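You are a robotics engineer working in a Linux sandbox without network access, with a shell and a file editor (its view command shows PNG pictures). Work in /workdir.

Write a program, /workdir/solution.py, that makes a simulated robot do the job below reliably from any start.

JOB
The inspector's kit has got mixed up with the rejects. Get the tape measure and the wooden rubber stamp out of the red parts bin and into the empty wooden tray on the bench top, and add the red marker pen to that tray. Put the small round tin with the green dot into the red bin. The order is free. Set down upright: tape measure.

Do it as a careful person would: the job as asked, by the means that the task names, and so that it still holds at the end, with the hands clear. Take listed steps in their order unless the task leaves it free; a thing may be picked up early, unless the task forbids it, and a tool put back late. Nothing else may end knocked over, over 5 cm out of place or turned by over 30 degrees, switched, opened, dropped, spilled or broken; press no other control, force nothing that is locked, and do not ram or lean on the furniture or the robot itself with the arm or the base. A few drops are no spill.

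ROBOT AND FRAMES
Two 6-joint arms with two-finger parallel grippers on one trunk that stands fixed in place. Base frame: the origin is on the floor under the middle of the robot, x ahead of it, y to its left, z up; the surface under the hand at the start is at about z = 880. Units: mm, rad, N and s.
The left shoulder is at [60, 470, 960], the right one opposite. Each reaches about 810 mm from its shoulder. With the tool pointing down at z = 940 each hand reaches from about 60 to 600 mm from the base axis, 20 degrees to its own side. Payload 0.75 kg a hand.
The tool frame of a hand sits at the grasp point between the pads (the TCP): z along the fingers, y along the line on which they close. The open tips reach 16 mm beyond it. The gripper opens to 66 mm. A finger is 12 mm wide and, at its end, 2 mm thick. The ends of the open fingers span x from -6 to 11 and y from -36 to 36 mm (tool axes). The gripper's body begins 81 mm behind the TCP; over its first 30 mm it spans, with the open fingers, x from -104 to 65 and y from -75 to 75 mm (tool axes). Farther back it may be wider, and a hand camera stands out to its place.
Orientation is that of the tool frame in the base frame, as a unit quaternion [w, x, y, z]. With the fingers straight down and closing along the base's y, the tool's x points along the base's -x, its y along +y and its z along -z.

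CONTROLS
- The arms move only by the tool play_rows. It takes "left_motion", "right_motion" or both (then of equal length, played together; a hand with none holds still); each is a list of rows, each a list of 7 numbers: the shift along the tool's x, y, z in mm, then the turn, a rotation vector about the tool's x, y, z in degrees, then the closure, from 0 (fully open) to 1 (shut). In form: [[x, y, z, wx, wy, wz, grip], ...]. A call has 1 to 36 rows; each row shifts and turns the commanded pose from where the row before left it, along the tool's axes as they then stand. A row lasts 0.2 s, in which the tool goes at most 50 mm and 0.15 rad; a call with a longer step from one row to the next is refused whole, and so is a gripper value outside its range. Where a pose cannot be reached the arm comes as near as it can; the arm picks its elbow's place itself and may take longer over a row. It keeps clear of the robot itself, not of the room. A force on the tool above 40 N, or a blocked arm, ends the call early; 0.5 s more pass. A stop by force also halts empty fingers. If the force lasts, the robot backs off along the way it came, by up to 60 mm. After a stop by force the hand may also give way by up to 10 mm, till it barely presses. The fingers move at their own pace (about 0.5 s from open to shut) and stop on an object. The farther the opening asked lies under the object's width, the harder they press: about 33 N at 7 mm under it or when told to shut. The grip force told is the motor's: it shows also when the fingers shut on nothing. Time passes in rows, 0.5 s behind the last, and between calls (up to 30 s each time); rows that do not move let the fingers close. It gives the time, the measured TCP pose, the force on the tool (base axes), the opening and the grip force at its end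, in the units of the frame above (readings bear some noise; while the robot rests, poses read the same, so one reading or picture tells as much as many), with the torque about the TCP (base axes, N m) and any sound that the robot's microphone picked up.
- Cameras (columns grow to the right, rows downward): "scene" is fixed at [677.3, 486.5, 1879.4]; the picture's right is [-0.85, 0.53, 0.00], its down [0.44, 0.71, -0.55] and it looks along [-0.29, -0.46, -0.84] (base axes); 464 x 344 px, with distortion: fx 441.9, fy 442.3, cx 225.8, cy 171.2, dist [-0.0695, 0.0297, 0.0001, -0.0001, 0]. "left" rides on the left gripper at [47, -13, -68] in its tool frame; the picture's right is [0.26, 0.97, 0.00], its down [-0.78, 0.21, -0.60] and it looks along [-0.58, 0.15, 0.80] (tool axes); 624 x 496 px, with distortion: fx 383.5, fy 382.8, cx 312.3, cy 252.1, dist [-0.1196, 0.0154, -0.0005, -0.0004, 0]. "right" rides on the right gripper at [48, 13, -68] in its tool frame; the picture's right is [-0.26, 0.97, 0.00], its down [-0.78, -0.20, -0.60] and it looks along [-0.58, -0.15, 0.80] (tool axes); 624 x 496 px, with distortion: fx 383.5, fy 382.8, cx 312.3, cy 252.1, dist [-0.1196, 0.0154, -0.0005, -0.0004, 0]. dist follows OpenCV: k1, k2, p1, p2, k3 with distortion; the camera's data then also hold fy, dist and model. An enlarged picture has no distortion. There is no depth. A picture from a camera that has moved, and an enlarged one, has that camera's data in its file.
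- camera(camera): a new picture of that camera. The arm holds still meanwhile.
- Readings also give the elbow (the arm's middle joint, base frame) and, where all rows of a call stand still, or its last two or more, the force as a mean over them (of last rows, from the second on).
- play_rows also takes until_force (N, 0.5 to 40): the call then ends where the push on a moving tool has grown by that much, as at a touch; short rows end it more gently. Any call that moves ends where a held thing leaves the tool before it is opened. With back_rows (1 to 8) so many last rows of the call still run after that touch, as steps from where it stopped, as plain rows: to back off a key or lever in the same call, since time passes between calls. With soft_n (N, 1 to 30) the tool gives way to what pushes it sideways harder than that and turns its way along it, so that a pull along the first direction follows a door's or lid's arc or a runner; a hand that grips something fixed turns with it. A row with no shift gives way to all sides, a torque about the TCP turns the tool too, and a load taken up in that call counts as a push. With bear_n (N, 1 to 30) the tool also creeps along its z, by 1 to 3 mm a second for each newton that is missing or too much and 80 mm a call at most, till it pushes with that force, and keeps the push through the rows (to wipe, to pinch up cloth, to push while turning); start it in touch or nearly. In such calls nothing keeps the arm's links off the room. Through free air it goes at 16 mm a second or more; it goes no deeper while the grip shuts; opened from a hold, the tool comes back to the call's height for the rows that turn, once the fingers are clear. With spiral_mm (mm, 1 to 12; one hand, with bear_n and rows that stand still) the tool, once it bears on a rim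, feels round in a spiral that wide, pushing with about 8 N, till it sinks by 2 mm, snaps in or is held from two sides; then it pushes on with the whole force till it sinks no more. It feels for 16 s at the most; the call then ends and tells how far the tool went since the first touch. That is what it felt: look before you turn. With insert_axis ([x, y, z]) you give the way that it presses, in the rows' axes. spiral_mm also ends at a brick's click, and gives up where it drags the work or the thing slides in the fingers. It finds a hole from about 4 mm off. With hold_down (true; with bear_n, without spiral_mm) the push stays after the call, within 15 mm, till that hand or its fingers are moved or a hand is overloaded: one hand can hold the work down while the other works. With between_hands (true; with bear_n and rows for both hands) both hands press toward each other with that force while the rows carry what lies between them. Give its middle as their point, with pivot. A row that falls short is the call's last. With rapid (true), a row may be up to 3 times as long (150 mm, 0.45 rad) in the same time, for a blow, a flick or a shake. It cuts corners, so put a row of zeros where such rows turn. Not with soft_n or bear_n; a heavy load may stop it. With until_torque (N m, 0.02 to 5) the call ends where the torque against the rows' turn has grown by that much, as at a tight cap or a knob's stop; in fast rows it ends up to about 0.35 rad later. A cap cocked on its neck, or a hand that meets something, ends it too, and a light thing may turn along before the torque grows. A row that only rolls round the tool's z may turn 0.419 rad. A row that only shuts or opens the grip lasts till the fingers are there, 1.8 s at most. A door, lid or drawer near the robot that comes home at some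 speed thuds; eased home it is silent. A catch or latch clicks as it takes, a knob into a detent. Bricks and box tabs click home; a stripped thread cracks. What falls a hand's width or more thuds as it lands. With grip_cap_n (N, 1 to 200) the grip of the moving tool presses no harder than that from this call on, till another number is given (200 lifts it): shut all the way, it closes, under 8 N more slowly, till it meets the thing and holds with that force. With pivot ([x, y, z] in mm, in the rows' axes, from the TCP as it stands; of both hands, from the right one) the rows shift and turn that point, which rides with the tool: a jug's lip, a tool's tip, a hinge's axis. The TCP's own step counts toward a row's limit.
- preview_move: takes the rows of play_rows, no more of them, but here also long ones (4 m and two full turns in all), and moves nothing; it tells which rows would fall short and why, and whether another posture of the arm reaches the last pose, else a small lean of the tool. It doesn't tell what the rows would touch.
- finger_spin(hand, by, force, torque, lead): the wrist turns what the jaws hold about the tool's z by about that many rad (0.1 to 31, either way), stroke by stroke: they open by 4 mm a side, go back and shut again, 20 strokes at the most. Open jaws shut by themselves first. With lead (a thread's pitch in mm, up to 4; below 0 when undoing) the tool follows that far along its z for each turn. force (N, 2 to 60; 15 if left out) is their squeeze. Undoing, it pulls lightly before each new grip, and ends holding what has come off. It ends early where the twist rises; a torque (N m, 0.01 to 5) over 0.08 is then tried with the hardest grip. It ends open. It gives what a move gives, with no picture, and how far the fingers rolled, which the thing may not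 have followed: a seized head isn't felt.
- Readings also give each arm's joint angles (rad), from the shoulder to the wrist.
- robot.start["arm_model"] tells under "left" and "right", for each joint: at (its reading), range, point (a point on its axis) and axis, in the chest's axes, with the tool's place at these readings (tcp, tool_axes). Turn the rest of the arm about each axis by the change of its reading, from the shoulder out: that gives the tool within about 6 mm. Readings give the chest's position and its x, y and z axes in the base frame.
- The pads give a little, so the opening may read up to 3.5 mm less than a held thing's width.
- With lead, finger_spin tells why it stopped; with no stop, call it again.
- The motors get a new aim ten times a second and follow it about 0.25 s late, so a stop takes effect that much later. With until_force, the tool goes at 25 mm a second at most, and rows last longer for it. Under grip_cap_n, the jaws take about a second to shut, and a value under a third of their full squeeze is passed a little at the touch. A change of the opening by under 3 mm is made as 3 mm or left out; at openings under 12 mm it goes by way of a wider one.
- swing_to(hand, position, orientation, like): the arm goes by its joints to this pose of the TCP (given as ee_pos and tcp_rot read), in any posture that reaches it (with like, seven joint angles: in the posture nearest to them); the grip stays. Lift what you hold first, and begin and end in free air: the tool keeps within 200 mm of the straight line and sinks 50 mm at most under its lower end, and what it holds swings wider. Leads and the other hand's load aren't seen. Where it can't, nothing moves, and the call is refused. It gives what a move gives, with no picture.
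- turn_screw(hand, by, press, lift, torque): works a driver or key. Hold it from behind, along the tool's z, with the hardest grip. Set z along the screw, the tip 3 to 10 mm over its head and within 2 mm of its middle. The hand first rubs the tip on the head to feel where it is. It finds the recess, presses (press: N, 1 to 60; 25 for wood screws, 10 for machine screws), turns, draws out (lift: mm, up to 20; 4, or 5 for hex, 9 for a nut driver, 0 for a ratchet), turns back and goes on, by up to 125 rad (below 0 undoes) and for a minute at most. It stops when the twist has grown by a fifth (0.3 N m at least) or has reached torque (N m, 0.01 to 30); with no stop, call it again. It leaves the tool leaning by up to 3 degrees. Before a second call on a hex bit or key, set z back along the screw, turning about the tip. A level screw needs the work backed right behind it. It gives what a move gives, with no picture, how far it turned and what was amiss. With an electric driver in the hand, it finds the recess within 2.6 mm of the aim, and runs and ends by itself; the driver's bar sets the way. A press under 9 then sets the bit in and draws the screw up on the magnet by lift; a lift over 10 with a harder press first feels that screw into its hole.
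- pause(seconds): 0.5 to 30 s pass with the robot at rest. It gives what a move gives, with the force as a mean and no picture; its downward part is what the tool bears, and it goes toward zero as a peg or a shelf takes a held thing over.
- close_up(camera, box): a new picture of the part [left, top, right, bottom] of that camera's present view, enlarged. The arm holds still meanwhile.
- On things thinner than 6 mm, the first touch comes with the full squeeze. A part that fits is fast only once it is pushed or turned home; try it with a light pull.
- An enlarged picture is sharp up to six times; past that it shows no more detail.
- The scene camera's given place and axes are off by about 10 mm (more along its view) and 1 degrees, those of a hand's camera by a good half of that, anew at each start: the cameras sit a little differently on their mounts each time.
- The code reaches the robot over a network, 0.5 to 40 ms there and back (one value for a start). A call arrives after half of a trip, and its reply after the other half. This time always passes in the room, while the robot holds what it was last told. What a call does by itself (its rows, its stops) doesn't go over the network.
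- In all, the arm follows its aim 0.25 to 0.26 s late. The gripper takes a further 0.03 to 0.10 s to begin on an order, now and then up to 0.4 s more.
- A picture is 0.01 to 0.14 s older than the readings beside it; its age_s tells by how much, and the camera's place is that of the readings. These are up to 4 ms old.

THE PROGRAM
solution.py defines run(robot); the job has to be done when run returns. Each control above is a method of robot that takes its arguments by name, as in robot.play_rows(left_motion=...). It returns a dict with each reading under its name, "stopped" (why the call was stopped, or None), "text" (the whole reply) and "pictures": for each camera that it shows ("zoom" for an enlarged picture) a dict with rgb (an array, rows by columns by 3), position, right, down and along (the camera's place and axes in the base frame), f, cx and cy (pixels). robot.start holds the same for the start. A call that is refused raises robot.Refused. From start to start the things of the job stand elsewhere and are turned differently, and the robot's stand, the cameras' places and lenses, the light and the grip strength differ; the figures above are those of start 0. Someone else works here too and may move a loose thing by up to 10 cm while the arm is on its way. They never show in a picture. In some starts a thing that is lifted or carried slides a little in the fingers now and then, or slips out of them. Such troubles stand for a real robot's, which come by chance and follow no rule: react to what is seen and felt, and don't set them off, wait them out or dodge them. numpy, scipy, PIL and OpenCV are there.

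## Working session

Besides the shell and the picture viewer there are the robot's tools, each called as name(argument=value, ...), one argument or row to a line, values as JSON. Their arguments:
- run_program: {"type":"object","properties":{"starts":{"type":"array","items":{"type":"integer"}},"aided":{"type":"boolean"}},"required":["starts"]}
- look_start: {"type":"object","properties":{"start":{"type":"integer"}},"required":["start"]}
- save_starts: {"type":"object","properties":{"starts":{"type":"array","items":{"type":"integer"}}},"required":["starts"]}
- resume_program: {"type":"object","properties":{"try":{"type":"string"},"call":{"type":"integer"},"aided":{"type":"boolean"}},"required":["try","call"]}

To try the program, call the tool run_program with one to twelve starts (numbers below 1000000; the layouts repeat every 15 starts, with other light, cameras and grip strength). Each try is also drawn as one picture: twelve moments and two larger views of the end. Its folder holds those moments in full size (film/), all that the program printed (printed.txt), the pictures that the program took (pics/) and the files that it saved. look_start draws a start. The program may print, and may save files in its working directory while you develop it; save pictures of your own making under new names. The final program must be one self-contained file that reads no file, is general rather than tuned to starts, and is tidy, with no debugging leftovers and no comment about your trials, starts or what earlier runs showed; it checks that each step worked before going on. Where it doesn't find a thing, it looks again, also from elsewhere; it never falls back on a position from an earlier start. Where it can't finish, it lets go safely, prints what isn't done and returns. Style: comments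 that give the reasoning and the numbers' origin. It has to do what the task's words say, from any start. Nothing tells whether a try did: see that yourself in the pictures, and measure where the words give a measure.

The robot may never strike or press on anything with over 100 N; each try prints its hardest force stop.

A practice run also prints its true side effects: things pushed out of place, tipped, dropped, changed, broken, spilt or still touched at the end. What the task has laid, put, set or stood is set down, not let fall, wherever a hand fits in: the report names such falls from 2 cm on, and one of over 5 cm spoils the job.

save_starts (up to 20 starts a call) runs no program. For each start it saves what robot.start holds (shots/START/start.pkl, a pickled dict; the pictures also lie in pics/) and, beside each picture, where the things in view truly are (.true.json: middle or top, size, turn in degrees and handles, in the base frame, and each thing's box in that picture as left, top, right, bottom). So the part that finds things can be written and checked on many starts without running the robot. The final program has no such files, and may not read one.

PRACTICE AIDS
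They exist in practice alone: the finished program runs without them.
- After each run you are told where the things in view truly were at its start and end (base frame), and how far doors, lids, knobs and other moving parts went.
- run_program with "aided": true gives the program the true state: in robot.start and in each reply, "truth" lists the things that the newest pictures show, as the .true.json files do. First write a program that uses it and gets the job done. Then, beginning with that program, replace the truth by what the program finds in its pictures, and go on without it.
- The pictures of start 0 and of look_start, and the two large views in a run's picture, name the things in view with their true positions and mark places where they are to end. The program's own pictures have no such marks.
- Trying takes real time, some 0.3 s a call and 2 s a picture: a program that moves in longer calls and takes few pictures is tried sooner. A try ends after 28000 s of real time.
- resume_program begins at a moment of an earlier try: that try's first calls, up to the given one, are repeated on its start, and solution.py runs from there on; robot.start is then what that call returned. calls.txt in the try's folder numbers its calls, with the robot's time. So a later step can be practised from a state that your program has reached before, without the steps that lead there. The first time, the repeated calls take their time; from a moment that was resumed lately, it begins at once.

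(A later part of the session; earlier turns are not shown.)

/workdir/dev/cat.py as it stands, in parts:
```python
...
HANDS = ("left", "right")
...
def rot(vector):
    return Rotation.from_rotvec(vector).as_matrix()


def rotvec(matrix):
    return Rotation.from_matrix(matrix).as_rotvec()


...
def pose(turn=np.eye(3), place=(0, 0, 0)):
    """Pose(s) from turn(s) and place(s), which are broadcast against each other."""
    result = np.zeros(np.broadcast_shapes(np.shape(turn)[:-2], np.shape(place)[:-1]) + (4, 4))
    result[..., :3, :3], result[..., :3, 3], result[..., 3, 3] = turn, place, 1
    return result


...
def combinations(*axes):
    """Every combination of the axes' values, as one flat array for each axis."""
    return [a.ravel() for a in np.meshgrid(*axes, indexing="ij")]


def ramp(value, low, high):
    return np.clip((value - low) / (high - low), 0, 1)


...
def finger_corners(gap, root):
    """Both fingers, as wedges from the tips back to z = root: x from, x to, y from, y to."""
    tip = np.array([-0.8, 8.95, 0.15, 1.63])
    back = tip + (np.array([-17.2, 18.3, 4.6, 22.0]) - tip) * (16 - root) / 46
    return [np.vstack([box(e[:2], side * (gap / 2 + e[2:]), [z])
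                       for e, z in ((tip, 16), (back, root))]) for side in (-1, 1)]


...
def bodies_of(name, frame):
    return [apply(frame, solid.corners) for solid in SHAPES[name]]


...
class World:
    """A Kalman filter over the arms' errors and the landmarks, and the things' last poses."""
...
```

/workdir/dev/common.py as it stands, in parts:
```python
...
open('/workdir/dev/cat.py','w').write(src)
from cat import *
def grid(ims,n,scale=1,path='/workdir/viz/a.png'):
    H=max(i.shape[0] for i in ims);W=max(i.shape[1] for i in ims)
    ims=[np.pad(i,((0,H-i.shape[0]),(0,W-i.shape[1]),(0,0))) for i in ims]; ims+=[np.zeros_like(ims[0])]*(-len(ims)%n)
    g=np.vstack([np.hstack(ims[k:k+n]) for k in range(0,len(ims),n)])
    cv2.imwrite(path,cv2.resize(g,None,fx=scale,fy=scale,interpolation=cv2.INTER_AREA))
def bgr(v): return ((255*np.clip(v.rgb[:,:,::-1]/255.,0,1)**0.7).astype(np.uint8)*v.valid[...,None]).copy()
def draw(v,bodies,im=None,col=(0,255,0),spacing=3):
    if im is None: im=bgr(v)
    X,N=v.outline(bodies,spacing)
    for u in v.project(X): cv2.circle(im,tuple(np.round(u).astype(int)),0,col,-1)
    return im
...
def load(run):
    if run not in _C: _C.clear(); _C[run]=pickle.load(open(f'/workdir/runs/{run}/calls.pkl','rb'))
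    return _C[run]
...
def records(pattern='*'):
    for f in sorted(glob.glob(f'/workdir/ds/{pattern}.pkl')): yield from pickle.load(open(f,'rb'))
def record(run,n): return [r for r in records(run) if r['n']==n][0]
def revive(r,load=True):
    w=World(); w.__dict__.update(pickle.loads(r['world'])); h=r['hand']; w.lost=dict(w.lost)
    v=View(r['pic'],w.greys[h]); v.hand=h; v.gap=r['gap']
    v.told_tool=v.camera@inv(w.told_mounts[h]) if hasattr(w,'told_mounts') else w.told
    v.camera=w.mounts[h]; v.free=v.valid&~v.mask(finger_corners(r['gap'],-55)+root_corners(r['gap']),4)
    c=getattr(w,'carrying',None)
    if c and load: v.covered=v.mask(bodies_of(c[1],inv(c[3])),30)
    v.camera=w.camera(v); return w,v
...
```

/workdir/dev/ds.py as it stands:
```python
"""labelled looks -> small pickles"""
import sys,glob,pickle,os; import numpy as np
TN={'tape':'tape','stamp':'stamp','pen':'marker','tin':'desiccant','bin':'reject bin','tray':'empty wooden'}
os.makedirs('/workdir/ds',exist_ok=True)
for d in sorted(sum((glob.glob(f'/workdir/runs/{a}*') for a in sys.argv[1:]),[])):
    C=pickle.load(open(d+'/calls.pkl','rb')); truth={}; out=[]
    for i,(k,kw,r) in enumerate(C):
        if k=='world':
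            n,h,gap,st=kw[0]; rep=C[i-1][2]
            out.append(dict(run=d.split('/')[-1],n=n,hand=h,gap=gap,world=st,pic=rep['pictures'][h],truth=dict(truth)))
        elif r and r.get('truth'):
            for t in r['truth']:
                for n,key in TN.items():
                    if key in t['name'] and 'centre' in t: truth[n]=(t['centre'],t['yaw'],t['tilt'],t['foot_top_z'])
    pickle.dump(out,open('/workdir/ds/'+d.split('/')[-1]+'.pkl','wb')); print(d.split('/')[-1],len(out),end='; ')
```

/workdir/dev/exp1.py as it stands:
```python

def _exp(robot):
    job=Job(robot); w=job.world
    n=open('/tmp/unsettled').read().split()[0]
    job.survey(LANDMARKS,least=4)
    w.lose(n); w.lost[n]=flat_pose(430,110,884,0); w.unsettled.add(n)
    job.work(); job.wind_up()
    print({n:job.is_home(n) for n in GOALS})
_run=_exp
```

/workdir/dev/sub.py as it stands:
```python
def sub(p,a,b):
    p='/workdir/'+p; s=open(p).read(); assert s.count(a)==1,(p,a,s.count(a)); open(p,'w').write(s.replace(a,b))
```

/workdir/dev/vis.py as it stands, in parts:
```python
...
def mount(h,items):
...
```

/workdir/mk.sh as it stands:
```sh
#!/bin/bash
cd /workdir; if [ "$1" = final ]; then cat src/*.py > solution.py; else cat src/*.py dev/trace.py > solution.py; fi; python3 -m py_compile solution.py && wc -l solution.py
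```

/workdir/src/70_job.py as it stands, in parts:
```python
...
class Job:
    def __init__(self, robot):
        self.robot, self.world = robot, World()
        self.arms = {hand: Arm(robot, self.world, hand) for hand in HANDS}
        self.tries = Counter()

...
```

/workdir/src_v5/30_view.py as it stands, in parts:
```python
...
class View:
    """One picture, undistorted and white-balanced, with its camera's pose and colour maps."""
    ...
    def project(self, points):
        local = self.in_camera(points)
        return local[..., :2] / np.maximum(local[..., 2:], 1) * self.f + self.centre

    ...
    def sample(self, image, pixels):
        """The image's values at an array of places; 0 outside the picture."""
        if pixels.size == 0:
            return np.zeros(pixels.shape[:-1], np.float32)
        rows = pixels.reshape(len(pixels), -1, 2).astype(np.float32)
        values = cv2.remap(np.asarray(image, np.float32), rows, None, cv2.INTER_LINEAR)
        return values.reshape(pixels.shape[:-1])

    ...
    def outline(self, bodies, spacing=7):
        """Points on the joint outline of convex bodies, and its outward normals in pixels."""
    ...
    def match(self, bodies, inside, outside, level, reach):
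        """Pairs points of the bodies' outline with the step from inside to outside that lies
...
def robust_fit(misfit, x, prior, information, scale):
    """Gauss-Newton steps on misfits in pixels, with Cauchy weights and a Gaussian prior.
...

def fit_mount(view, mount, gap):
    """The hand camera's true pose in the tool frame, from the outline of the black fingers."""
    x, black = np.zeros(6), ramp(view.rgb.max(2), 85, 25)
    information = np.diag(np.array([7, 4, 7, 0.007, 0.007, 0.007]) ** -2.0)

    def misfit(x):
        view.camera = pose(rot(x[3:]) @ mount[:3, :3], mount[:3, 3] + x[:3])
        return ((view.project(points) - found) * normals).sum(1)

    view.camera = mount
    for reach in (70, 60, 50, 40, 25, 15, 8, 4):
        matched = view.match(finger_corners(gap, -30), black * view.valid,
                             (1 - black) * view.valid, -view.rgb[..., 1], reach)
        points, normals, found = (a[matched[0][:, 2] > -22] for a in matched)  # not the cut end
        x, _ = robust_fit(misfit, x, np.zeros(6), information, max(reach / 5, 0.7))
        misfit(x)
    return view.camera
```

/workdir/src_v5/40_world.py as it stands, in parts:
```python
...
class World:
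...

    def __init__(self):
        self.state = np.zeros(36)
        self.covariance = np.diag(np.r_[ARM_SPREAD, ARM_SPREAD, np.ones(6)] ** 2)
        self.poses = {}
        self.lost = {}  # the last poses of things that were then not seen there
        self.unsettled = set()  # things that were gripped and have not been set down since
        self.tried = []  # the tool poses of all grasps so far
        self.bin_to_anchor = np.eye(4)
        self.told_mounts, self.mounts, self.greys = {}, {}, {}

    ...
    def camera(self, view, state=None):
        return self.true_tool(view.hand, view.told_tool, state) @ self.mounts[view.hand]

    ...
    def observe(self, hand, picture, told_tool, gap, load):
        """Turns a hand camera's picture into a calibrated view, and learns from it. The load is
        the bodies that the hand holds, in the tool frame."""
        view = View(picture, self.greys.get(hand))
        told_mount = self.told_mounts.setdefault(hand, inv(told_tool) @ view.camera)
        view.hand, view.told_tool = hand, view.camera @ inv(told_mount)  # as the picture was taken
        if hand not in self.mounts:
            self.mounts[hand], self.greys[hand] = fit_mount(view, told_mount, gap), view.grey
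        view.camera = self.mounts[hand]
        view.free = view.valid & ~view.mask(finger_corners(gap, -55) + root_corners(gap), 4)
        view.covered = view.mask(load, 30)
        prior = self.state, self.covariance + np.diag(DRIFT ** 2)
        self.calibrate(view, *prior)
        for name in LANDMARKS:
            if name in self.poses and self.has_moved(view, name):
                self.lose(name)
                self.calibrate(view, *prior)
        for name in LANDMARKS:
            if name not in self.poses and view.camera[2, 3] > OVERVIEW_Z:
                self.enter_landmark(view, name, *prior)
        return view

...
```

```bash
cd /workdir && cut -c1-175 runs/035_start230/trace.txt | grep -v "held-model\|opening" | awk -F'[][]' '$2<=84' | grep -v "move " | cut -c1-165
```

```text
[1]    TRUTH tape [430.0, 120.0, 917.0] -90.0 1 884.0
[1]    TRUTH stamp [515.0, 120.0, 923.0] -90.0 0 884.0
[1]    TRUTH pen [497.0, -292.0, 889.0] -57.0 0 880.0
[1]    TRUTH tin [374.0, 389.0, 887.0] -42.0 0 880.0
[1]    TRUTH bin [470.0, 120.0, 942.0] -90.0 0 880.0
[3] landmarks bin [472.5 140.9] 1
[3] landmarks bin [472.5 140.9] 1
[3] look left [ 321.1  433.6 1144.8] yaw-75 lean-2 side-1 gap 65.9 n=1 med=0.00 bin [472.5 140.9] 1 NO tray
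[6] landmarks bin [466.9 131.3] -0 tray [413.1 -43.9] 5
[6] look right [ 315.9 -442.  1147.6] yaw78 lean1 side2 gap 65.9 n=1 med=0.00 bin [466.9 131.3] -0 tray [413.1 -43.9] 5
[6]    missing pen
[6]    missing tape
[6]    missing stamp
[6]    missing tin
[7]    TRUTH tray [418.0, -54.0, 893.0] 95.0 0 880.0
[10] look left [ 395.1  158.8 1136.7] yaw-2 lean1 side0 gap 65.9 n=1 med=0.00 bin [458.6 130.7] -3 tray [404.9 -42.8] 5
[10]    missing pen
[10]    sight tape [418.  133.6 917.5] -93 tilt 0 q2.11 s1.00 FOUND q2.11
[10]    sight stamp [504.5 129.  923. ] 89 tilt 0 q1.57 s1.00 FOUND q1.57
[10]    sight tin [376. 410. 887.] 0 tilt 0 q1.88 s1.00 FOUND q1.88
[15] look right [ 330.4  -64.2 1136.3] yaw-0 lean4 side6 gap 65.9 n=1 med=0.00 bin [462.8 133.5] -1 tray [406.8 -41.5] 5
[15]    sight tape [420.6 134.3 917.5] -94 tilt 0 q2.02 s0.65 
[15]    missing pen
[19] look left [ 325.5  298.7 1144.5] yaw-0 lean-9 side1 gap 65.9 n=1 med=0.00 bin [461.7 134.2] -1 tray [406.7 -40.7] 5
[19]    sight tin [365. 407. 887.] 0 tilt 0 q1.58 s1.00 
[19]    missing pen
[24] look right [ 331.6 -299.3 1139.6] yaw0 lean-10 side-0 gap 65.9 n=1 med=0.00 bin [462.1 134.2] -0 tray [408.3 -40.7] 5
[24]    sight pen [ 488.9 -279.2  889. ] -57 tilt 0 q1.79 s1.00 FOUND q1.79
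[24] === PICK pen right cost 1 z8 spot [416.4 -64.  889. ]
[26]    TRUTH pen [538.0, -247.0, 890.0] -53.0 54 876.0
[28] look right [ 492.3 -285.1  952.3] yaw-57 lean5 side-0 gap 65.9 n=1 med=0.00 bin [462.1 134.2] -0 tray [408.3 -40.7] 5
[28] SETBACK home_in the marker pen is not where it was
[31] look right [ 409.8 -298.6 1132.9] yaw-0 lean-0 side-0 gap 65.9 n=1 med=0.00 bin [462.7 134.9] -0 tray [409.2 -39.7] 5
[31]    sight pen [ 530.2 -233.6  889. ] -53 tilt 0 q1.86 s0.97 FOUND q1.86
[31] === PICK pen right cost 1 z8 spot [405.5 -64.2 889. ]
[35] look right [ 533.6 -237.3  955.7] yaw-52 lean5 side0 gap 65.9 n=1 med=0.00 bin [462.7 134.9] -0 tray [409.2 -39.7] 5
[35]    sight pen [ 531.  -235.4  889. ] -53 tilt 0 q1.41 s0.59 
[41] look right [ 534.4 -240.   898.7] yaw-53 lean5 side0 gap 43.9 n=1 med=0.00 bin [462.7 134.9] -0 tray [409.2 -39.7] 5
[41]    sight pen [ 526.5 -231.4  889. ] -53 tilt 0 q1.48 s0.43 
[42]    TRUTH pen [540.0, -245.0, 890.0] -53.0 43 876.0
[43] === PUT right
[47] look right [411.9 -61.2 942.3] yaw6 lean5 side-0 gap 15.5 n=1 med=0.00 bin [462.6 133.7] -0 tray [409.4 -41.4] 5
[54]    TRUTH tray [419.0, -53.0, 893.0] 95.0 0 880.0
[55] touch right err [ 2.   0.6 -2.7] 1.0deg
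[56]    TRUTH pen [419.0, -76.0, 899.0] 5.0 36 885.0
[59] look right [412.4 -67.4 965.8] yaw5 lean5 side-0 gap 65.9 n=1 med=0.00 bin [462.4 133. ] -0 tray [409.  -41.8] 5
[59]    sight pen [407.2 -63.9 898. ] 5 tilt 0 q2.41 s0.55 
[59] === PICK tape left cost 6 z35 spot [341.1 -24.  889. ]
[65] look left [419.9 128.5 983.7] yaw-94 lean-5 side-0 gap 65.9 n=1 med=0.00 bin [463.  132.2] -0 tray [409.5 -42.3] 5
[65]    sight tape [441.9 139.4 917.5] -90 tilt 0 q2.57 s1.00 
[65] SETBACK home_in the tape measure lies otherwise than planned for
[65] === PICK tape left cost 17 z39 spot [340.8 -16.4 889. ]
[69] look left [442.3 144.  987.8] yaw90 lean-5 side-0 gap 65.9 n=1 med=0.00 bin [463.3 132. ] -0 tray [409.6 -42.4] 5
[69]    sight tape [424.1 117.2 917.5] -91 tilt 0 q2.60 s0.93 
[69] SETBACK home_in the tape measure lies otherwise than planned for
[69] === PICK tape left cost 10 z35 spot [341.6 -24.5 889. ]
[73] look left [424.6 115.  987.7] yaw-91 lean10 side0 gap 65.9 n=1 med=0.00 bin [463.3 132. ] -0 tray [409.6 -42.4] 5
[73]    sight tape [440.1 142.2 917.5] -87 tilt 0 q2.43 s0.59 
[73] SETBACK home_in the tape measure lies otherwise than planned for
[73] === PICK tape left cost 23 z39 spot [340.9 -16.6 889. ]
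[77] look left [438.6 146.9 987.9] yaw93 lean-5 side0 gap 65.9 n=1 med=0.00 bin [463.5 132. ] -0 tray [409.6 -42.4] 5
[77]    sight tape [424.4 117.2 917.5] -93 tilt 0 q2.63 s0.89 
[77] SETBACK home_in the tape measure lies otherwise than planned for
[77] === PICK tape left cost 19 z35 spot [341.7 -24.6 889. ]
[82] look left [424.5 115.3 985.2] yaw-93 lean10 side0 gap 65.9 n=1 med=0.00 bin [463.5 132. ] -0 tray [409.6 -42.4] 5
[82]    sight tape [440.9 141.2 917.5] -89 tilt 0 q2.54 s0.60 
[82] SETBACK home_in the tape measure lies otherwise than planned for
[82] === PICK tape left cost 31 z39 spot [341.  -16.6 889. ]
```

```bash
cd /workdir/dev && OMP_NUM_THREADS=1 python3 ds.py 035 && cat > t61.py <<'EOF'
from common import *
rows=[]
for f in sorted(glob.glob('/workdir/ds/0[123]*.pkl')):
    R=pickle.load(open(f,'rb')); w=World(); w.__dict__.update(pickle.loads(R[-1]['world']))
    if not hasattr(w,'told_mounts') or not w.told_mounts: continue
    for h in w.mounts:
        d=w.mounts[h][:3,3]-w.told_mounts[h][:3,3]; r=np.degrees(rotvec(w.mounts[h][:3,:3]@w.told_mounts[h][:3,:3].T))
        rows.append((f[12:-4],h,np.r_[d,r],w.mounts[h][:3,3]))
A=np.array([r[2] for r in rows]); print(len(A),A.mean(0),A.std(0))
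for h in HANDS: B=np.array([r[3] for r in rows if r[1]==h]); print(h,np.median(B,0),B.std(0))
for r in sorted(rows,key=lambda r:-np.abs((r[2]-A.mean(0))/A.std(0)).max())[:8]: print(r)
print([r for r in rows if '230' in r[0]])
R=list(records('035_start230')); ims=[]
for r in [R[0],[r for r in R if r['n']==65][0],[r for r in R if r['n']==69][0]]:
    w,v=revive(r); cam=v.camera; im=bgr(v)
    for n in ('bin','tray','tape','stamp'):
        if n in w.poses: draw(v,bodies_of(n,w.poses[n]),im)
    v.camera=w.mounts[r['hand']]; v.free=v.valid; draw(v,finger_corners(r['gap'],-30),im,(0,255,255)); ims.append(im)
grid(ims,3,0.85)
EOF
OMP_NUM_THREADS=1 python3 t61.py
```

```text
035_start230 51; 035_start231 30; 035_start232 30; 035_start233 31; 035_start234 30; 035_start235 35; 154 [ 0.63  0.08 -1.27 -0.02 -0.02  0.02] [4.95 3.41 6.06 0.2  0.11 0.28]
left [ 49.24 -13.1  -68.71] [4.81 3.24 6.08]
right [ 48.56  13.28 -67.99] [5.1  3.39 5.84]
('016_start39', 'left', array([ -9.18, -10.58,   6.04,   0.23,  -0.09,  -0.03]), array([ 37.75, -22.99, -61.8 ]))
('018_start100', 'right', array([ 11.98,  10.43, -10.11,   0.14,  -0.02,  -0.38]), array([ 58.82,  22.35, -76.62]))
('016_start40', 'right', array([-6.98,  7.23,  2.53, -0.16, -0.35, -0.25]), array([ 39.96,  19.55, -65.03]))
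('010_start14', 'right', array([15.27,  1.42, -5.77,  0.33,  0.  , -0.3 ]), array([ 62.2 ,  14.09, -73.22]))
('018_start49', 'left', array([-7.14,  0.38, 15.19, -0.02, -0.06, -0.2 ]), array([ 39.86, -12.04, -52.69]))
('018_start47', 'left', array([-6.23, -2.41, 14.97,  0.37,  0.17, -0.51]), array([ 40.91, -14.86, -52.61]))
('018_start49', 'right', array([-12.46,   3.98,  13.84,  -0.16,  -0.17,   0.23]), array([ 35.29,  16.64, -54.06]))
('018_start104', 'right', array([  7.21,  -0.9 , -17.25,  -0.13,   0.06,   0.3 ]), array([ 53.49,  11.23, -82.14]))
[('035_start230', 'left', array([ 2.11,  8.47, -3.43, -0.15, -0.04, -0.09]), array([ 50.06,  -4.15, -71.16])), ('035_start230', 'right', array([ 2.49, -6.19, -0.27, -0.01,  0.12,  0.37]), array([ 48.92,   5.93, -67.61]))]
```

View /workdir/viz/a.png

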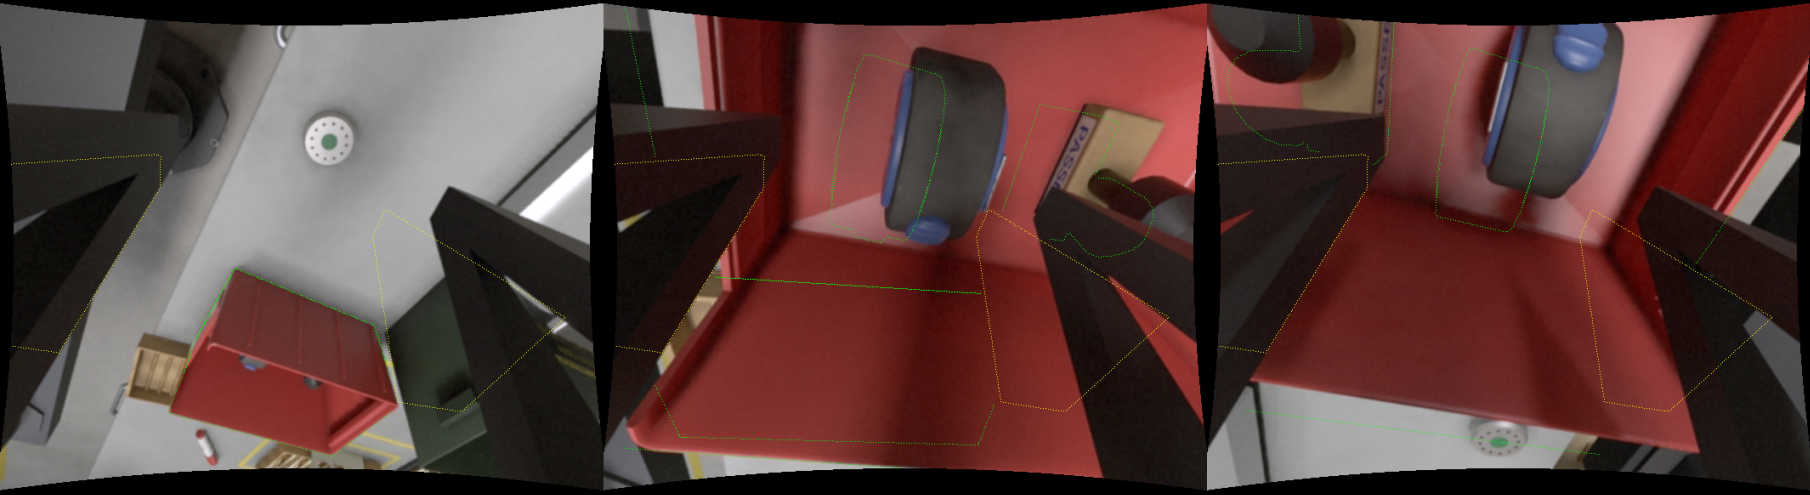

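```bash
cd /workdir && cp -r src src_v6 && PYTHONPATH=dev python3 - <<'EOF'
s=open('src/30_view.py').read(); i=s.index('def fit_mount')
open('dev/oldmount.py','w').write(s[i:].replace('def fit_mount','def old_mount'))
s=s[:i]+'''def fit_mount(view, mount, gap):
    """The hand camera's true pose in the tool frame, from the outline of the black fingers.
    Dark things behind them would mislead a local fit, so all shifts up to 26 mm (four times
    their spread) are tried first, for black inside the outline and no black outside."""
    def misfit(x):
        view.camera = pose(rot(x[3:]) @ mount[:3, :3], mount[:3, 3] + x[:3])
        return ((view.project(points) - found) * normals).sum(1)

    def uncut(arrays):  # the model's fingers end where the real ones go on
        return [array[arrays[0][:, 2] > -22] for array in arrays]

    view.camera, fingers = mount, finger_corners(gap, -30)
    black = ramp(view.rgb.max(2), 85, 25) * view.valid
    points, normals = uncut(view.outline(fingers))
    shifts = np.stack(combinations(*[np.arange(-26, 27, 2.0)] * 3), 1)
    pixels = view.project(points - shifts[:, None])
    scores = 2 * view.sample(black, pixels - 7 * normals) - view.sample(black, pixels + 7 * normals)
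    x = np.r_[shifts[scores.sum(1).argmax()], 0, 0, 0]
    information = np.diag(np.array([7, 4, 7, 0.007, 0.007, 0.007]) ** -2.0)
    view.camera = pose(place=x[:3]) @ mount
    for reach in (15, 10, 8, 4):
        points, normals, found = uncut(
            view.match(fingers, black, view.valid - black, -view.rgb[..., 1], reach))
        x, _ = robust_fit(misfit, x, np.zeros(6), information, max(reach / 5, 0.7))
        misfit(x)
    return view.camera


'''
open('src/30_view.py','w').write(s)
EOF
cd dev && cat > e13.py <<'EOF'
"""mount fit on first and other overview pictures, against the per-run median"""
from common import *
from multiprocessing import Pool
exec(open('oldmount.py').read()); cv2.setNumThreads(1)
def tips(m,gap=66): 
    p=np.array([[4,33,16],[4,-33,16],[4,0,60.]]); return (p-m[:3,3])@m[:3,:3]
def one(f):
    R=pickle.load(open(f,'rb')); out=[]
    for h in HANDS:
        rs=[r for r in R if r['hand']==h and r['gap']>64 and r['pic']['position'][2]>1150][:int(sys.argv[2])]; M=[]
        for r in rs:
            w=World(); w.__dict__.update(pickle.loads(r['world']))
            if h not in w.told_mounts: break
            v=View(r['pic'],w.greys[h]); t=time.time(); a=fit_mount(v,w.told_mounts[h],r['gap']); t=time.time()-t
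            M.append((tips(a),tips(old_mount(v,w.told_mounts[h],r['gap'])) if len(sys.argv)>3 else tips(a),r['n'],t))
        if len(M)<2: continue
        ref=np.median([m[0] for m in M]+[m[1] for m in M[1:]],0)
        out+=[(rs[0]['run'],h,m[2],k==0,np.linalg.norm(m[0]-ref,axis=1).max(),np.linalg.norm(m[1]-ref,axis=1).max(),m[3]) for k,m in enumerate(M)]
    return out
if __name__=='__main__':
    fs=sorted(sum((glob.glob(f'/workdir/ds/{p}.pkl') for p in sys.argv[1].split(',')),[]))
    with Pool(2) as P: res=sum(P.map(one,fs,1),[])
    for first in (True,False):
        A=np.array([r[4:] for r in res if r[3]==first]); print('first' if first else 'other',len(A),'t',A[:,2].mean().round(2))
        for k,n in enumerate(('new','old')): print('  ',n,np.percentile(A[:,k],(50,90,99,100)),'>3mm',(A[:,k]>3).sum())
    for r in sorted(res,key=lambda r:-r[4])[:8]: print(r[:4],np.array(r[4:6]))
EOF
time OMP_NUM_THREADS=1 timeout 570 python3 e13.py '*' 4 old
```

```text
first 152 t 0.19
   new [0.1  0.29 7.38 8.35] >3mm 4
   old [ 0.1   0.34  7.98 20.92] >3mm 5
other 373 t 0.18
   new [ 0.05  0.21  0.49 36.12] >3mm 1
   old [ 0.05  0.22  0.63 36.25] >3mm 2
('010_start14', 'left', 21, False) [36.12 36.25]
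('018_start47', 'left', 3, True) [8.35 0.44]
('018_start49', 'left', 5, True) [8.22 0.2 ]
('026_start215', 'right', 6, True) [6.57 6.38]
('013_start36', 'right', 8, True) [3.21 3.2 ]
('015_start11', 'left', 213, False) [1.41 1.39]
('026_start210', 'right', 99, False) [0.73 0.74]
('012_start17', 'left', 146, False) [0.58 0.59]
real	1m19.353s
user	2m18.143s
sys	0m12.577s
```

```bash
cd /workdir/dev && cat > t62.py <<'EOF'
from common import *
exec(open('oldmount.py').read())
ims=[]
for a in sys.argv[1:]:
    run,n=a.split(':'); r=record(run,int(n)); w,v=revive(r); h=r['hand']; v.free=v.valid; im=bgr(v)
    for fit,col in ((old_mount,(0,255,255)),(fit_mount,(255,0,255))):
        m=fit(v,w.told_mounts[h],r['gap']); print(a,m[:3,3]-w.told_mounts[h][:3,3],np.degrees(rotvec(m[:3,:3]@w.told_mounts[h][:3,:3].T)),r['gap']); draw(v,finger_corners(r['gap'],-30),im,col)
    ims.append(im)
grid(ims,3,0.8)
EOF
OMP_NUM_THREADS=1 python3 t62.py 010_start14:21 018_start47:3 018_start49:5 026_start215:6 013_start36:8 035_start230:3
```

```text
010_start14:21 [  0.75   5.06 -22.98] [-0.14 -0.01 -0.06] 66.0
010_start14:21 [  0.7    5.03 -22.85] [-0.14 -0.01 -0.06] 66.0
018_start47:3 [-6.23 -2.41 14.97] [ 0.37  0.17 -0.51] 66.1
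018_start47:3 [-3.49 -0.8   7.78] [-0.01  0.1   0.17] 66.1
018_start49:5 [-7.14  0.38 15.19] [-0.02 -0.06 -0.2 ] 66.0
018_start49:5 [-4.5   2.57  7.5 ] [-0.23  0.03  0.56] 66.0
026_start215:6 [-4.11 -5.   -5.62] [-0.21 -0.08  0.71] 65.9
026_start215:6 [-4.   -4.95 -5.79] [-0.2  -0.08  0.67] 65.9
013_start36:8 [-2.53  0.55 -1.6 ] [-0.13  0.04  0.24] 65.9
013_start36:8 [-2.53  0.55 -1.61] [-0.13  0.04  0.24] 65.9
035_start230:3 [ 2.11  8.47 -3.43] [-0.15 -0.04 -0.09] 65.9
035_start230:3 [-13.32   1.04   7.94] [-0.1  -0.2   0.29] 65.9
```

View /workdir/viz/a.png

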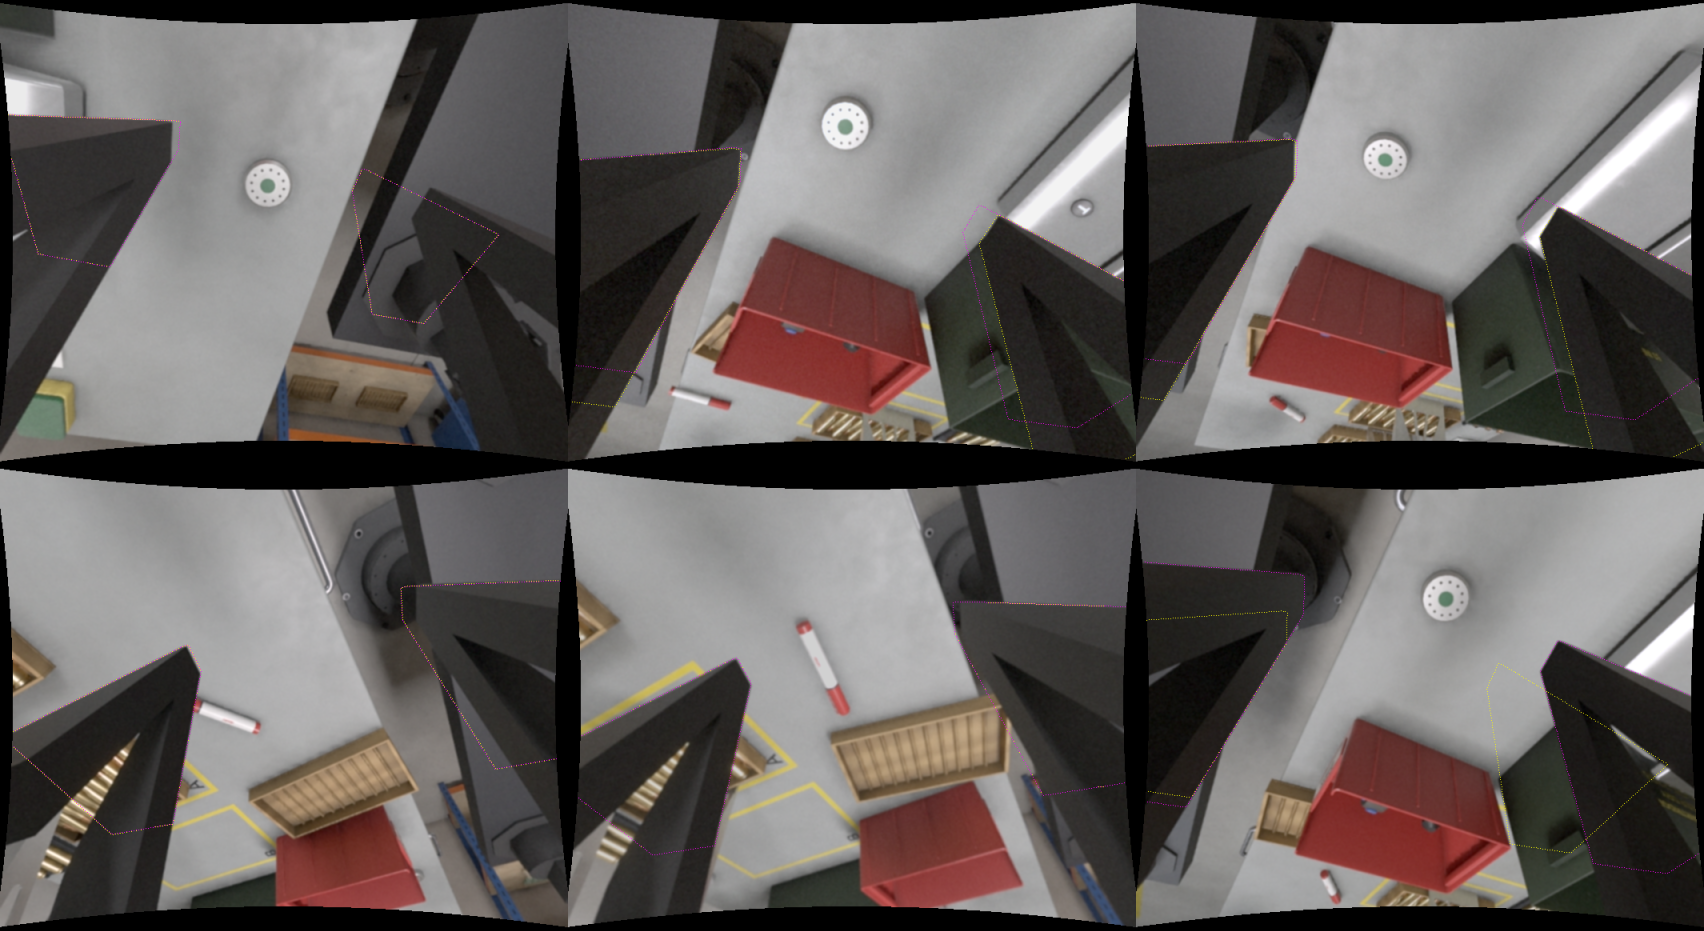

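```bash
cd /workdir && PYTHONPATH=dev python3 - <<'EOF'
s=open('src/30_view.py').read(); i=s.index('def fit_mount')
s=s[:i]+'''def fit_mount(views, mount, gap):
    """The hand camera's true pose in the tool frame, from the outline of the black fingers.
    Dark things behind them would mislead the fit. So it takes views with different backdrops, and
    first tries all shifts up to 26 mm (four times their spread) for black within the outline."""
    def misfit(x):
        for view in views:
            view.camera = pose(rot(x[3:]) @ mount[:3, :3], mount[:3, 3] + x[:3])
        return ((view.project(points) - found) * normals).sum(1)

    def uncut(arrays):  # the model's fingers end where the real ones go on
        return [array[arrays[0][:, 2] > -22] for array in arrays]

    first, fingers = views[0], finger_corners(gap, -30)
    blacks = [ramp(view.rgb.max(2), 85, 25) * view.valid for view in views]
    first.camera = mount
    points, normals = uncut(first.outline(fingers))
    shifts = np.stack(combinations(*[np.arange(-26, 27, 2.0)] * 3), 1)
    pixels = first.project(points - shifts[:, None])
    inside, outside = (first.sample(sum(blacks), pixels + way * normals).sum(1) for way in (-7, 7))
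    x, found = np.r_[shifts[np.argmax(2 * inside - outside)], 0, 0, 0], first.project(points)
    information = np.diag(np.array([7, 4, 7, 0.007, 0.007, 0.007]) ** -2.0)
    for reach in (25, 15, 8, 4):
        misfit(x)
        matches = [view.match(fingers, black, view.valid - black, -view.rgb[..., 1], reach)
                   for view, black in zip(views, blacks)]
        points, normals, found = uncut([np.vstack(arrays) for arrays in zip(*matches)])
        x, _ = robust_fit(misfit, x, np.zeros(6), information, max(reach / 5, 0.7))
    misfit(x)
    return first.camera


'''
open('src/30_view.py','w').write(s)
EOF
cd dev; python3 - <<'EOF'
from common import *
C=load('035_start230'); print([(k,list(r.get('pictures',{})) if r else None) for k,kw,r in C[:6]])
import os
print([ (d,list(pickle.load(open(f'/workdir/shots/{d}/start.pkl','rb'))['pictures'])) for d in sorted(os.listdir('/workdir/shots'))[:2]], sorted(os.listdir('/workdir/shots')))
print(os.listdir('/workdir/runs/035_start230/pics')[:6],os.listdir('/workdir/runs/035_start230'))
EOF
grep -n "fit_mount\|def observe\|def _\|\.look" trace.py | head -20
```

```text
[('start', ['scene', 'right', 'left']), ('play_rows', []), ('play_rows', []), ('camera', ['left']), ('world', None), ('play_rows', [])]
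[('0', ['scene', 'right', 'left']), ('1', ['scene', 'right', 'left'])] ['0', '1', '10', '100', '101', '102', '103', '104', '105', '106', '107', '108', '109', '11', '110', '111', '112', '113', '114', '115', '116', '117', '118', '119', '12', '13', '14', '2', '3', '4', '5', '6', '7', '8', '9']
['088_left.png', '265_left.png', '083_left.json', '168_left.png', '190_left.json', '025_left.png'] ['film', 'calls.txt', 'solution.py', 'ov', 'trace.txt', 'printed.txt', 'calls.pkl', 'pics', 'film.png']
8:def _say(*a): print(f"[{_state['n']}]",*a,file=_log,flush=True)
9:def _desc(t): return f"{t[:3,3].round(1)} yaw{(np.degrees(np.arctan2(t[1,1],t[0,1]))+90)%360-180:.0f} lean{-np.degrees(np.arcsin(t[2,0])):.0f} side{np.degrees(np.arcsin(t[2,1])):.0f}"
10:def _inhand(t,r):
17:def _jinit(s,r): _wrapped_job(s,r); _state['arms']=s.arms
20:    def __init__(s,r): s.r=r; s.start=r.start; s.Refused=r.Refused; _calls.append(('start',None,r.start))
21:    def __getattr__(s,k):
36:def _wrap(cls,name,before=None,after=None):
47:def _flush():
53:def _looked(s,v):
57:def _sighted(s,r,v,name,*a,**k):
```

```bash
cd /workdir/dev && cat > e14.py <<'EOF'
"""mount from start picture + first view, against the median of single fits on later views"""
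from common import *
from multiprocessing import Pool
exec(open('oldmount.py').read()); cv2.setNumThreads(1)
def tips(m,gap=66): 
    p=np.array([[4,33,16],[4,-33,16],[4,0,60.]]); return (p-m[:3,3])@m[:3,:3]
def one(f):
    R=pickle.load(open(f,'rb')); out=[]; st=load(R[0]['run'])[0][2]
    for h in HANDS:
        rs=[r for r in R if r['hand']==h and r['gap']>64 and r['pic']['position'][2]>1150][:5]
        if len(rs)<3 or not st['pictures']: continue
        w=World(); w.__dict__.update(pickle.loads(rs[0]['world']))
        if h not in w.told_mounts: continue
        V=[View(r['pic'],w.greys[h]) for r in rs]; S=View(st['pictures'][h],w.greys[h]); m=w.told_mounts[h]; g=rs[0]['gap']
        ref=np.median([tips(old_mount(v,m,r['gap'])) for v,r in zip(V[1:],rs[1:])]+[tips(fit_mount(V[1:],m,g))],0)
        t=time.time(); a=fit_mount([S,V[0]],m,g); t=time.time()-t
        out.append((rs[0]['run'],h,*[np.linalg.norm(tips(x)-ref,axis=1).max() for x in (a,fit_mount([S],m,g),fit_mount(V[:1],m,g))],t))
    return out
if __name__=='__main__':
    fs=sorted(sum((glob.glob(f'/workdir/ds/{p}.pkl') for p in sys.argv[1].split(',')),[]))
    with Pool(2) as P: res=sum(P.map(one,fs,1),[])
    A=np.array([r[2:] for r in res]); print(len(A),'t',A[:,3].mean().round(2))
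    for k,n in enumerate(('pooled','start only','parked only')): print('  ',n,np.percentile(A[:,k],(50,90,99,100)),'>2mm',(A[:,k]>2).sum())
    for r in sorted(res,key=lambda r:-r[2])[:5]: print(r[:2],np.array(r[2:5]))
EOF
time OMP_NUM_THREADS=1 timeout 570 python3 e14.py '*'
```

```text
143 t 0.22
   pooled [0.11 0.26 0.43 0.47] >2mm 0
   start only [0.1  0.24 0.52 0.63] >2mm 0
   parked only [0.11 0.33 5.15 8.26] >2mm 3
('013_start34', 'right') [0.47 0.38 0.54]
('015_start11', 'left') [0.44 0.4  0.49]
('010_start0', 'left') [0.43 0.53 0.26]
('026_start210', 'left') [0.42 0.63 0.26]
('010_start3', 'left') [0.42 0.34 0.45]
real	1m34.069s
user	2m38.798s
sys	0m17.471s
```

```bash
cd /workdir && PYTHONPATH=dev python3 - <<'EOF'
from sub import sub
sub('src/40_world.py','''    def __init__(self):
        self.state = np.zeros(36)''','''    def __init__(self, first_pictures):
        self.first_pictures = first_pictures
        self.state = np.zeros(36)''')
sub('src/40_world.py','''            self.mounts[hand], self.greys[hand] = fit_mount(view, told_mount, gap), view.grey
''','''            views = [View(self.first_pictures[hand], view.grey), view]
            self.mounts[hand], self.greys[hand] = fit_mount(views, told_mount, gap), view.grey
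''')
sub('src/70_job.py','self.robot, self.world = robot, World()','self.robot, self.world = robot, World(robot.start["pictures"])')
sub('dev/common.py','from cat import *\n','from cat import *\nWorld.__init__.__defaults__=({},)\n')
sub('dev/exp1.py','job=Job(robot); w=job.world','job=Job(robot); w=job.world; w.first_pictures={h:robot.camera(camera=h)["pictures"][h] for h in HANDS}')
EOF
sed -n 53,58p dev/trace.py | cut -c1-330; cut -c1-150 runs/035_start230/trace.txt | grep -v "held-model\|move \|pen\|stamp\|tape" | tail -32
```

```text
def _looked(s,v):
    _flush(); w=s.world; _state['view']=(v,w,_state['n']); _state['poses']=dict(w.poses); fit=getattr(w,'fit',np.zeros(1))
    _say('look',s.hand,_desc(s.tool),f'gap {s.gap} n={len(fit)} med={np.median(abs(fit)) if len(fit) else 0:.2f}',*[f"{n} {w.poses[n][:2,3].round(1)} {np.degrees(yaw_of(w.poses[n])):.0f}" if n in w.poses else 'NO '+n for n in LANDMARKS])
    pk=[(_state['n'],s.hand,s.gap,_pk.dumps({**{k:x for k,x in vars(w).items() if k!='best'},'told':s.told,'carrying':s.carrying and (s.carrying.cost,s.carrying.name,s.carrying.hand,s.carrying.grasp,s.carrying.spot),'truth':dict(_state['truth'])}))]; _calls.append(('world',pk,None))
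def _sighted(s,r,v,name,*a,**k):
    f=s.poses.get(name); _state['poses']=dict(s.poses)
[173] look left [ 421.1  134.6 1141.3] yaw-1 lean6 side-6 gap 65.9 n=1 med=0.00 bin [465.  129.5] -1 tray [410.5 -43.3] 5
[177] look left [ 499.9  132.3 1006.6] yaw-170 lean-25 side-0 gap 65.9 n=1 med=0.00 bin [465.9 129.6] -1 tray [410.5 -43.4] 5
[179] look left [ 509.4  127.1 1005.9] yaw-170 lean-25 side0 gap 65.9 n=1 med=0.00 bin [465.9 129.6] -1 tray [410.5 -43.4] 5
[183] look left [510.5 129.1 949.9] yaw-171 lean-25 side-0 gap 50.0 n=1 med=0.00 bin [465.9 129.6] -1 tray [410.5 -43.4] 5
[185] === PUT left
[189] look left [ 331.   -15.2 1000.3] yaw140 lean-25 side-0 gap 25.6 n=1 med=0.00 bin [461.6 127.5] -1 tray [411.4 -48.4] 6
[193] look left [ 336.6  -27.6 1005.1] yaw141 lean-25 side-0 gap 25.6 n=1 med=0.00 bin [461.8 127.7] -1 tray [411.6 -48.6] 6
[203]    TRUTH tray [419.0, -54.0, 893.0] 95.0 0 880.0
[205] touch left err [ 1.9 -0.6 -5.9] 1.0deg
[209] look left [ 339.6  -26.7 1014.1] yaw142 lean-25 side0 gap 65.9 n=1 med=0.00 bin [462.1 127.8] -1 tray [411.9 -48.9] 6
[209] === PICK tin left cost 36 z8 spot [503.9 111.3 884. ]
[214] look left [365.3 403.1 955.9] yaw-90 lean15 side0 gap 65.9 n=1 med=0.00 bin [461.4 128.5] -1 tray [411.  -48.6] 6
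[214]    sight tin [368.5 403.5 887. ] 0 tilt 0 q1.36 s1.00 
[218] look left [369.6 401.9 899.5] yaw-90 lean15 side0 gap 65.9 n=1 med=0.00 bin [461.4 128.5] -1 tray [411.1 -48.6] 6
[218]    sight tin [367. 402. 887.] 0 tilt 0 q1.63 s1.00 
[219]    TRUTH tin [382.0, 364.0, 887.0] -26.0 0 880.0
[219] SETBACK pick the fingers missed the tin
[225] look left [ 289.1  423.5 1137.8] yaw0 lean0 side-0 gap 65.5 n=1 med=0.00 bin [461.4 128.5] -1 tray [411.1 -48.7] 6
[225]    sight tin [371. 368. 887.] 0 tilt 0 q1.92 s1.00 FOUND q1.87
[227] look left [ 345.3  286.  1139.4] yaw90 lean-0 side-1 gap 65.5 n=1 med=0.00 bin [461.4 128.5] -1 tray [411.1 -48.7] 6
[227]    sight tin [378. 366. 887.] 0 tilt 0 q1.85 s1.00 
[229] look left [ 402.5  448.9 1130.7] yaw-90 lean-0 side-1 gap 65.5 n=1 med=0.00 bin [462.9 127.3] -0 tray [411.1 -49.5] 6
[229]    sight tin [378.5 373.5 887. ] 0 tilt 0 q1.22 s1.00 
[231] look left [ 298.7  394.  1135.3] yaw-0 lean0 side-0 gap 65.5 n=1 med=0.00 bin [463.  127.1] -0 tray [411.  -49.5] 6
[231]    sight tin [373. 369. 887.] 0 tilt 0 q1.91 s1.00 
[233] look left [ 349.7  287.9 1134. ] yaw90 lean0 side0 gap 65.5 n=1 med=0.00 bin [463.  127.1] -0 tray [411.  -49.5] 6
[233]    sight tin [378.5 364.5 887. ] 0 tilt 0 q1.74 s1.00 
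[235] look left [ 381.8  145.6 1138.6] yaw1 lean1 side-0 gap 65.5 n=1 med=0.00 bin [464.2 126.9] -1 tray [411.3 -49.5] 6
[235]    sight tin [379. 375. 887.] 0 tilt 0 q1.91 s1.00 
[240] look right [ 331.4  -70.8 1132.4] yaw-0 lean3 side5 gap 65.9 n=1 med=0.00 bin [464.  126.6] -0 tray [410.7 -48.2] 6
[240] === END
[242] end 646 s
```

```bash
cd /workdir && sed -i "s/if k!='best'/if k not in('best','first_pictures')/" dev/trace.py && ./mk.sh
```

```text
1859 solution.py
```

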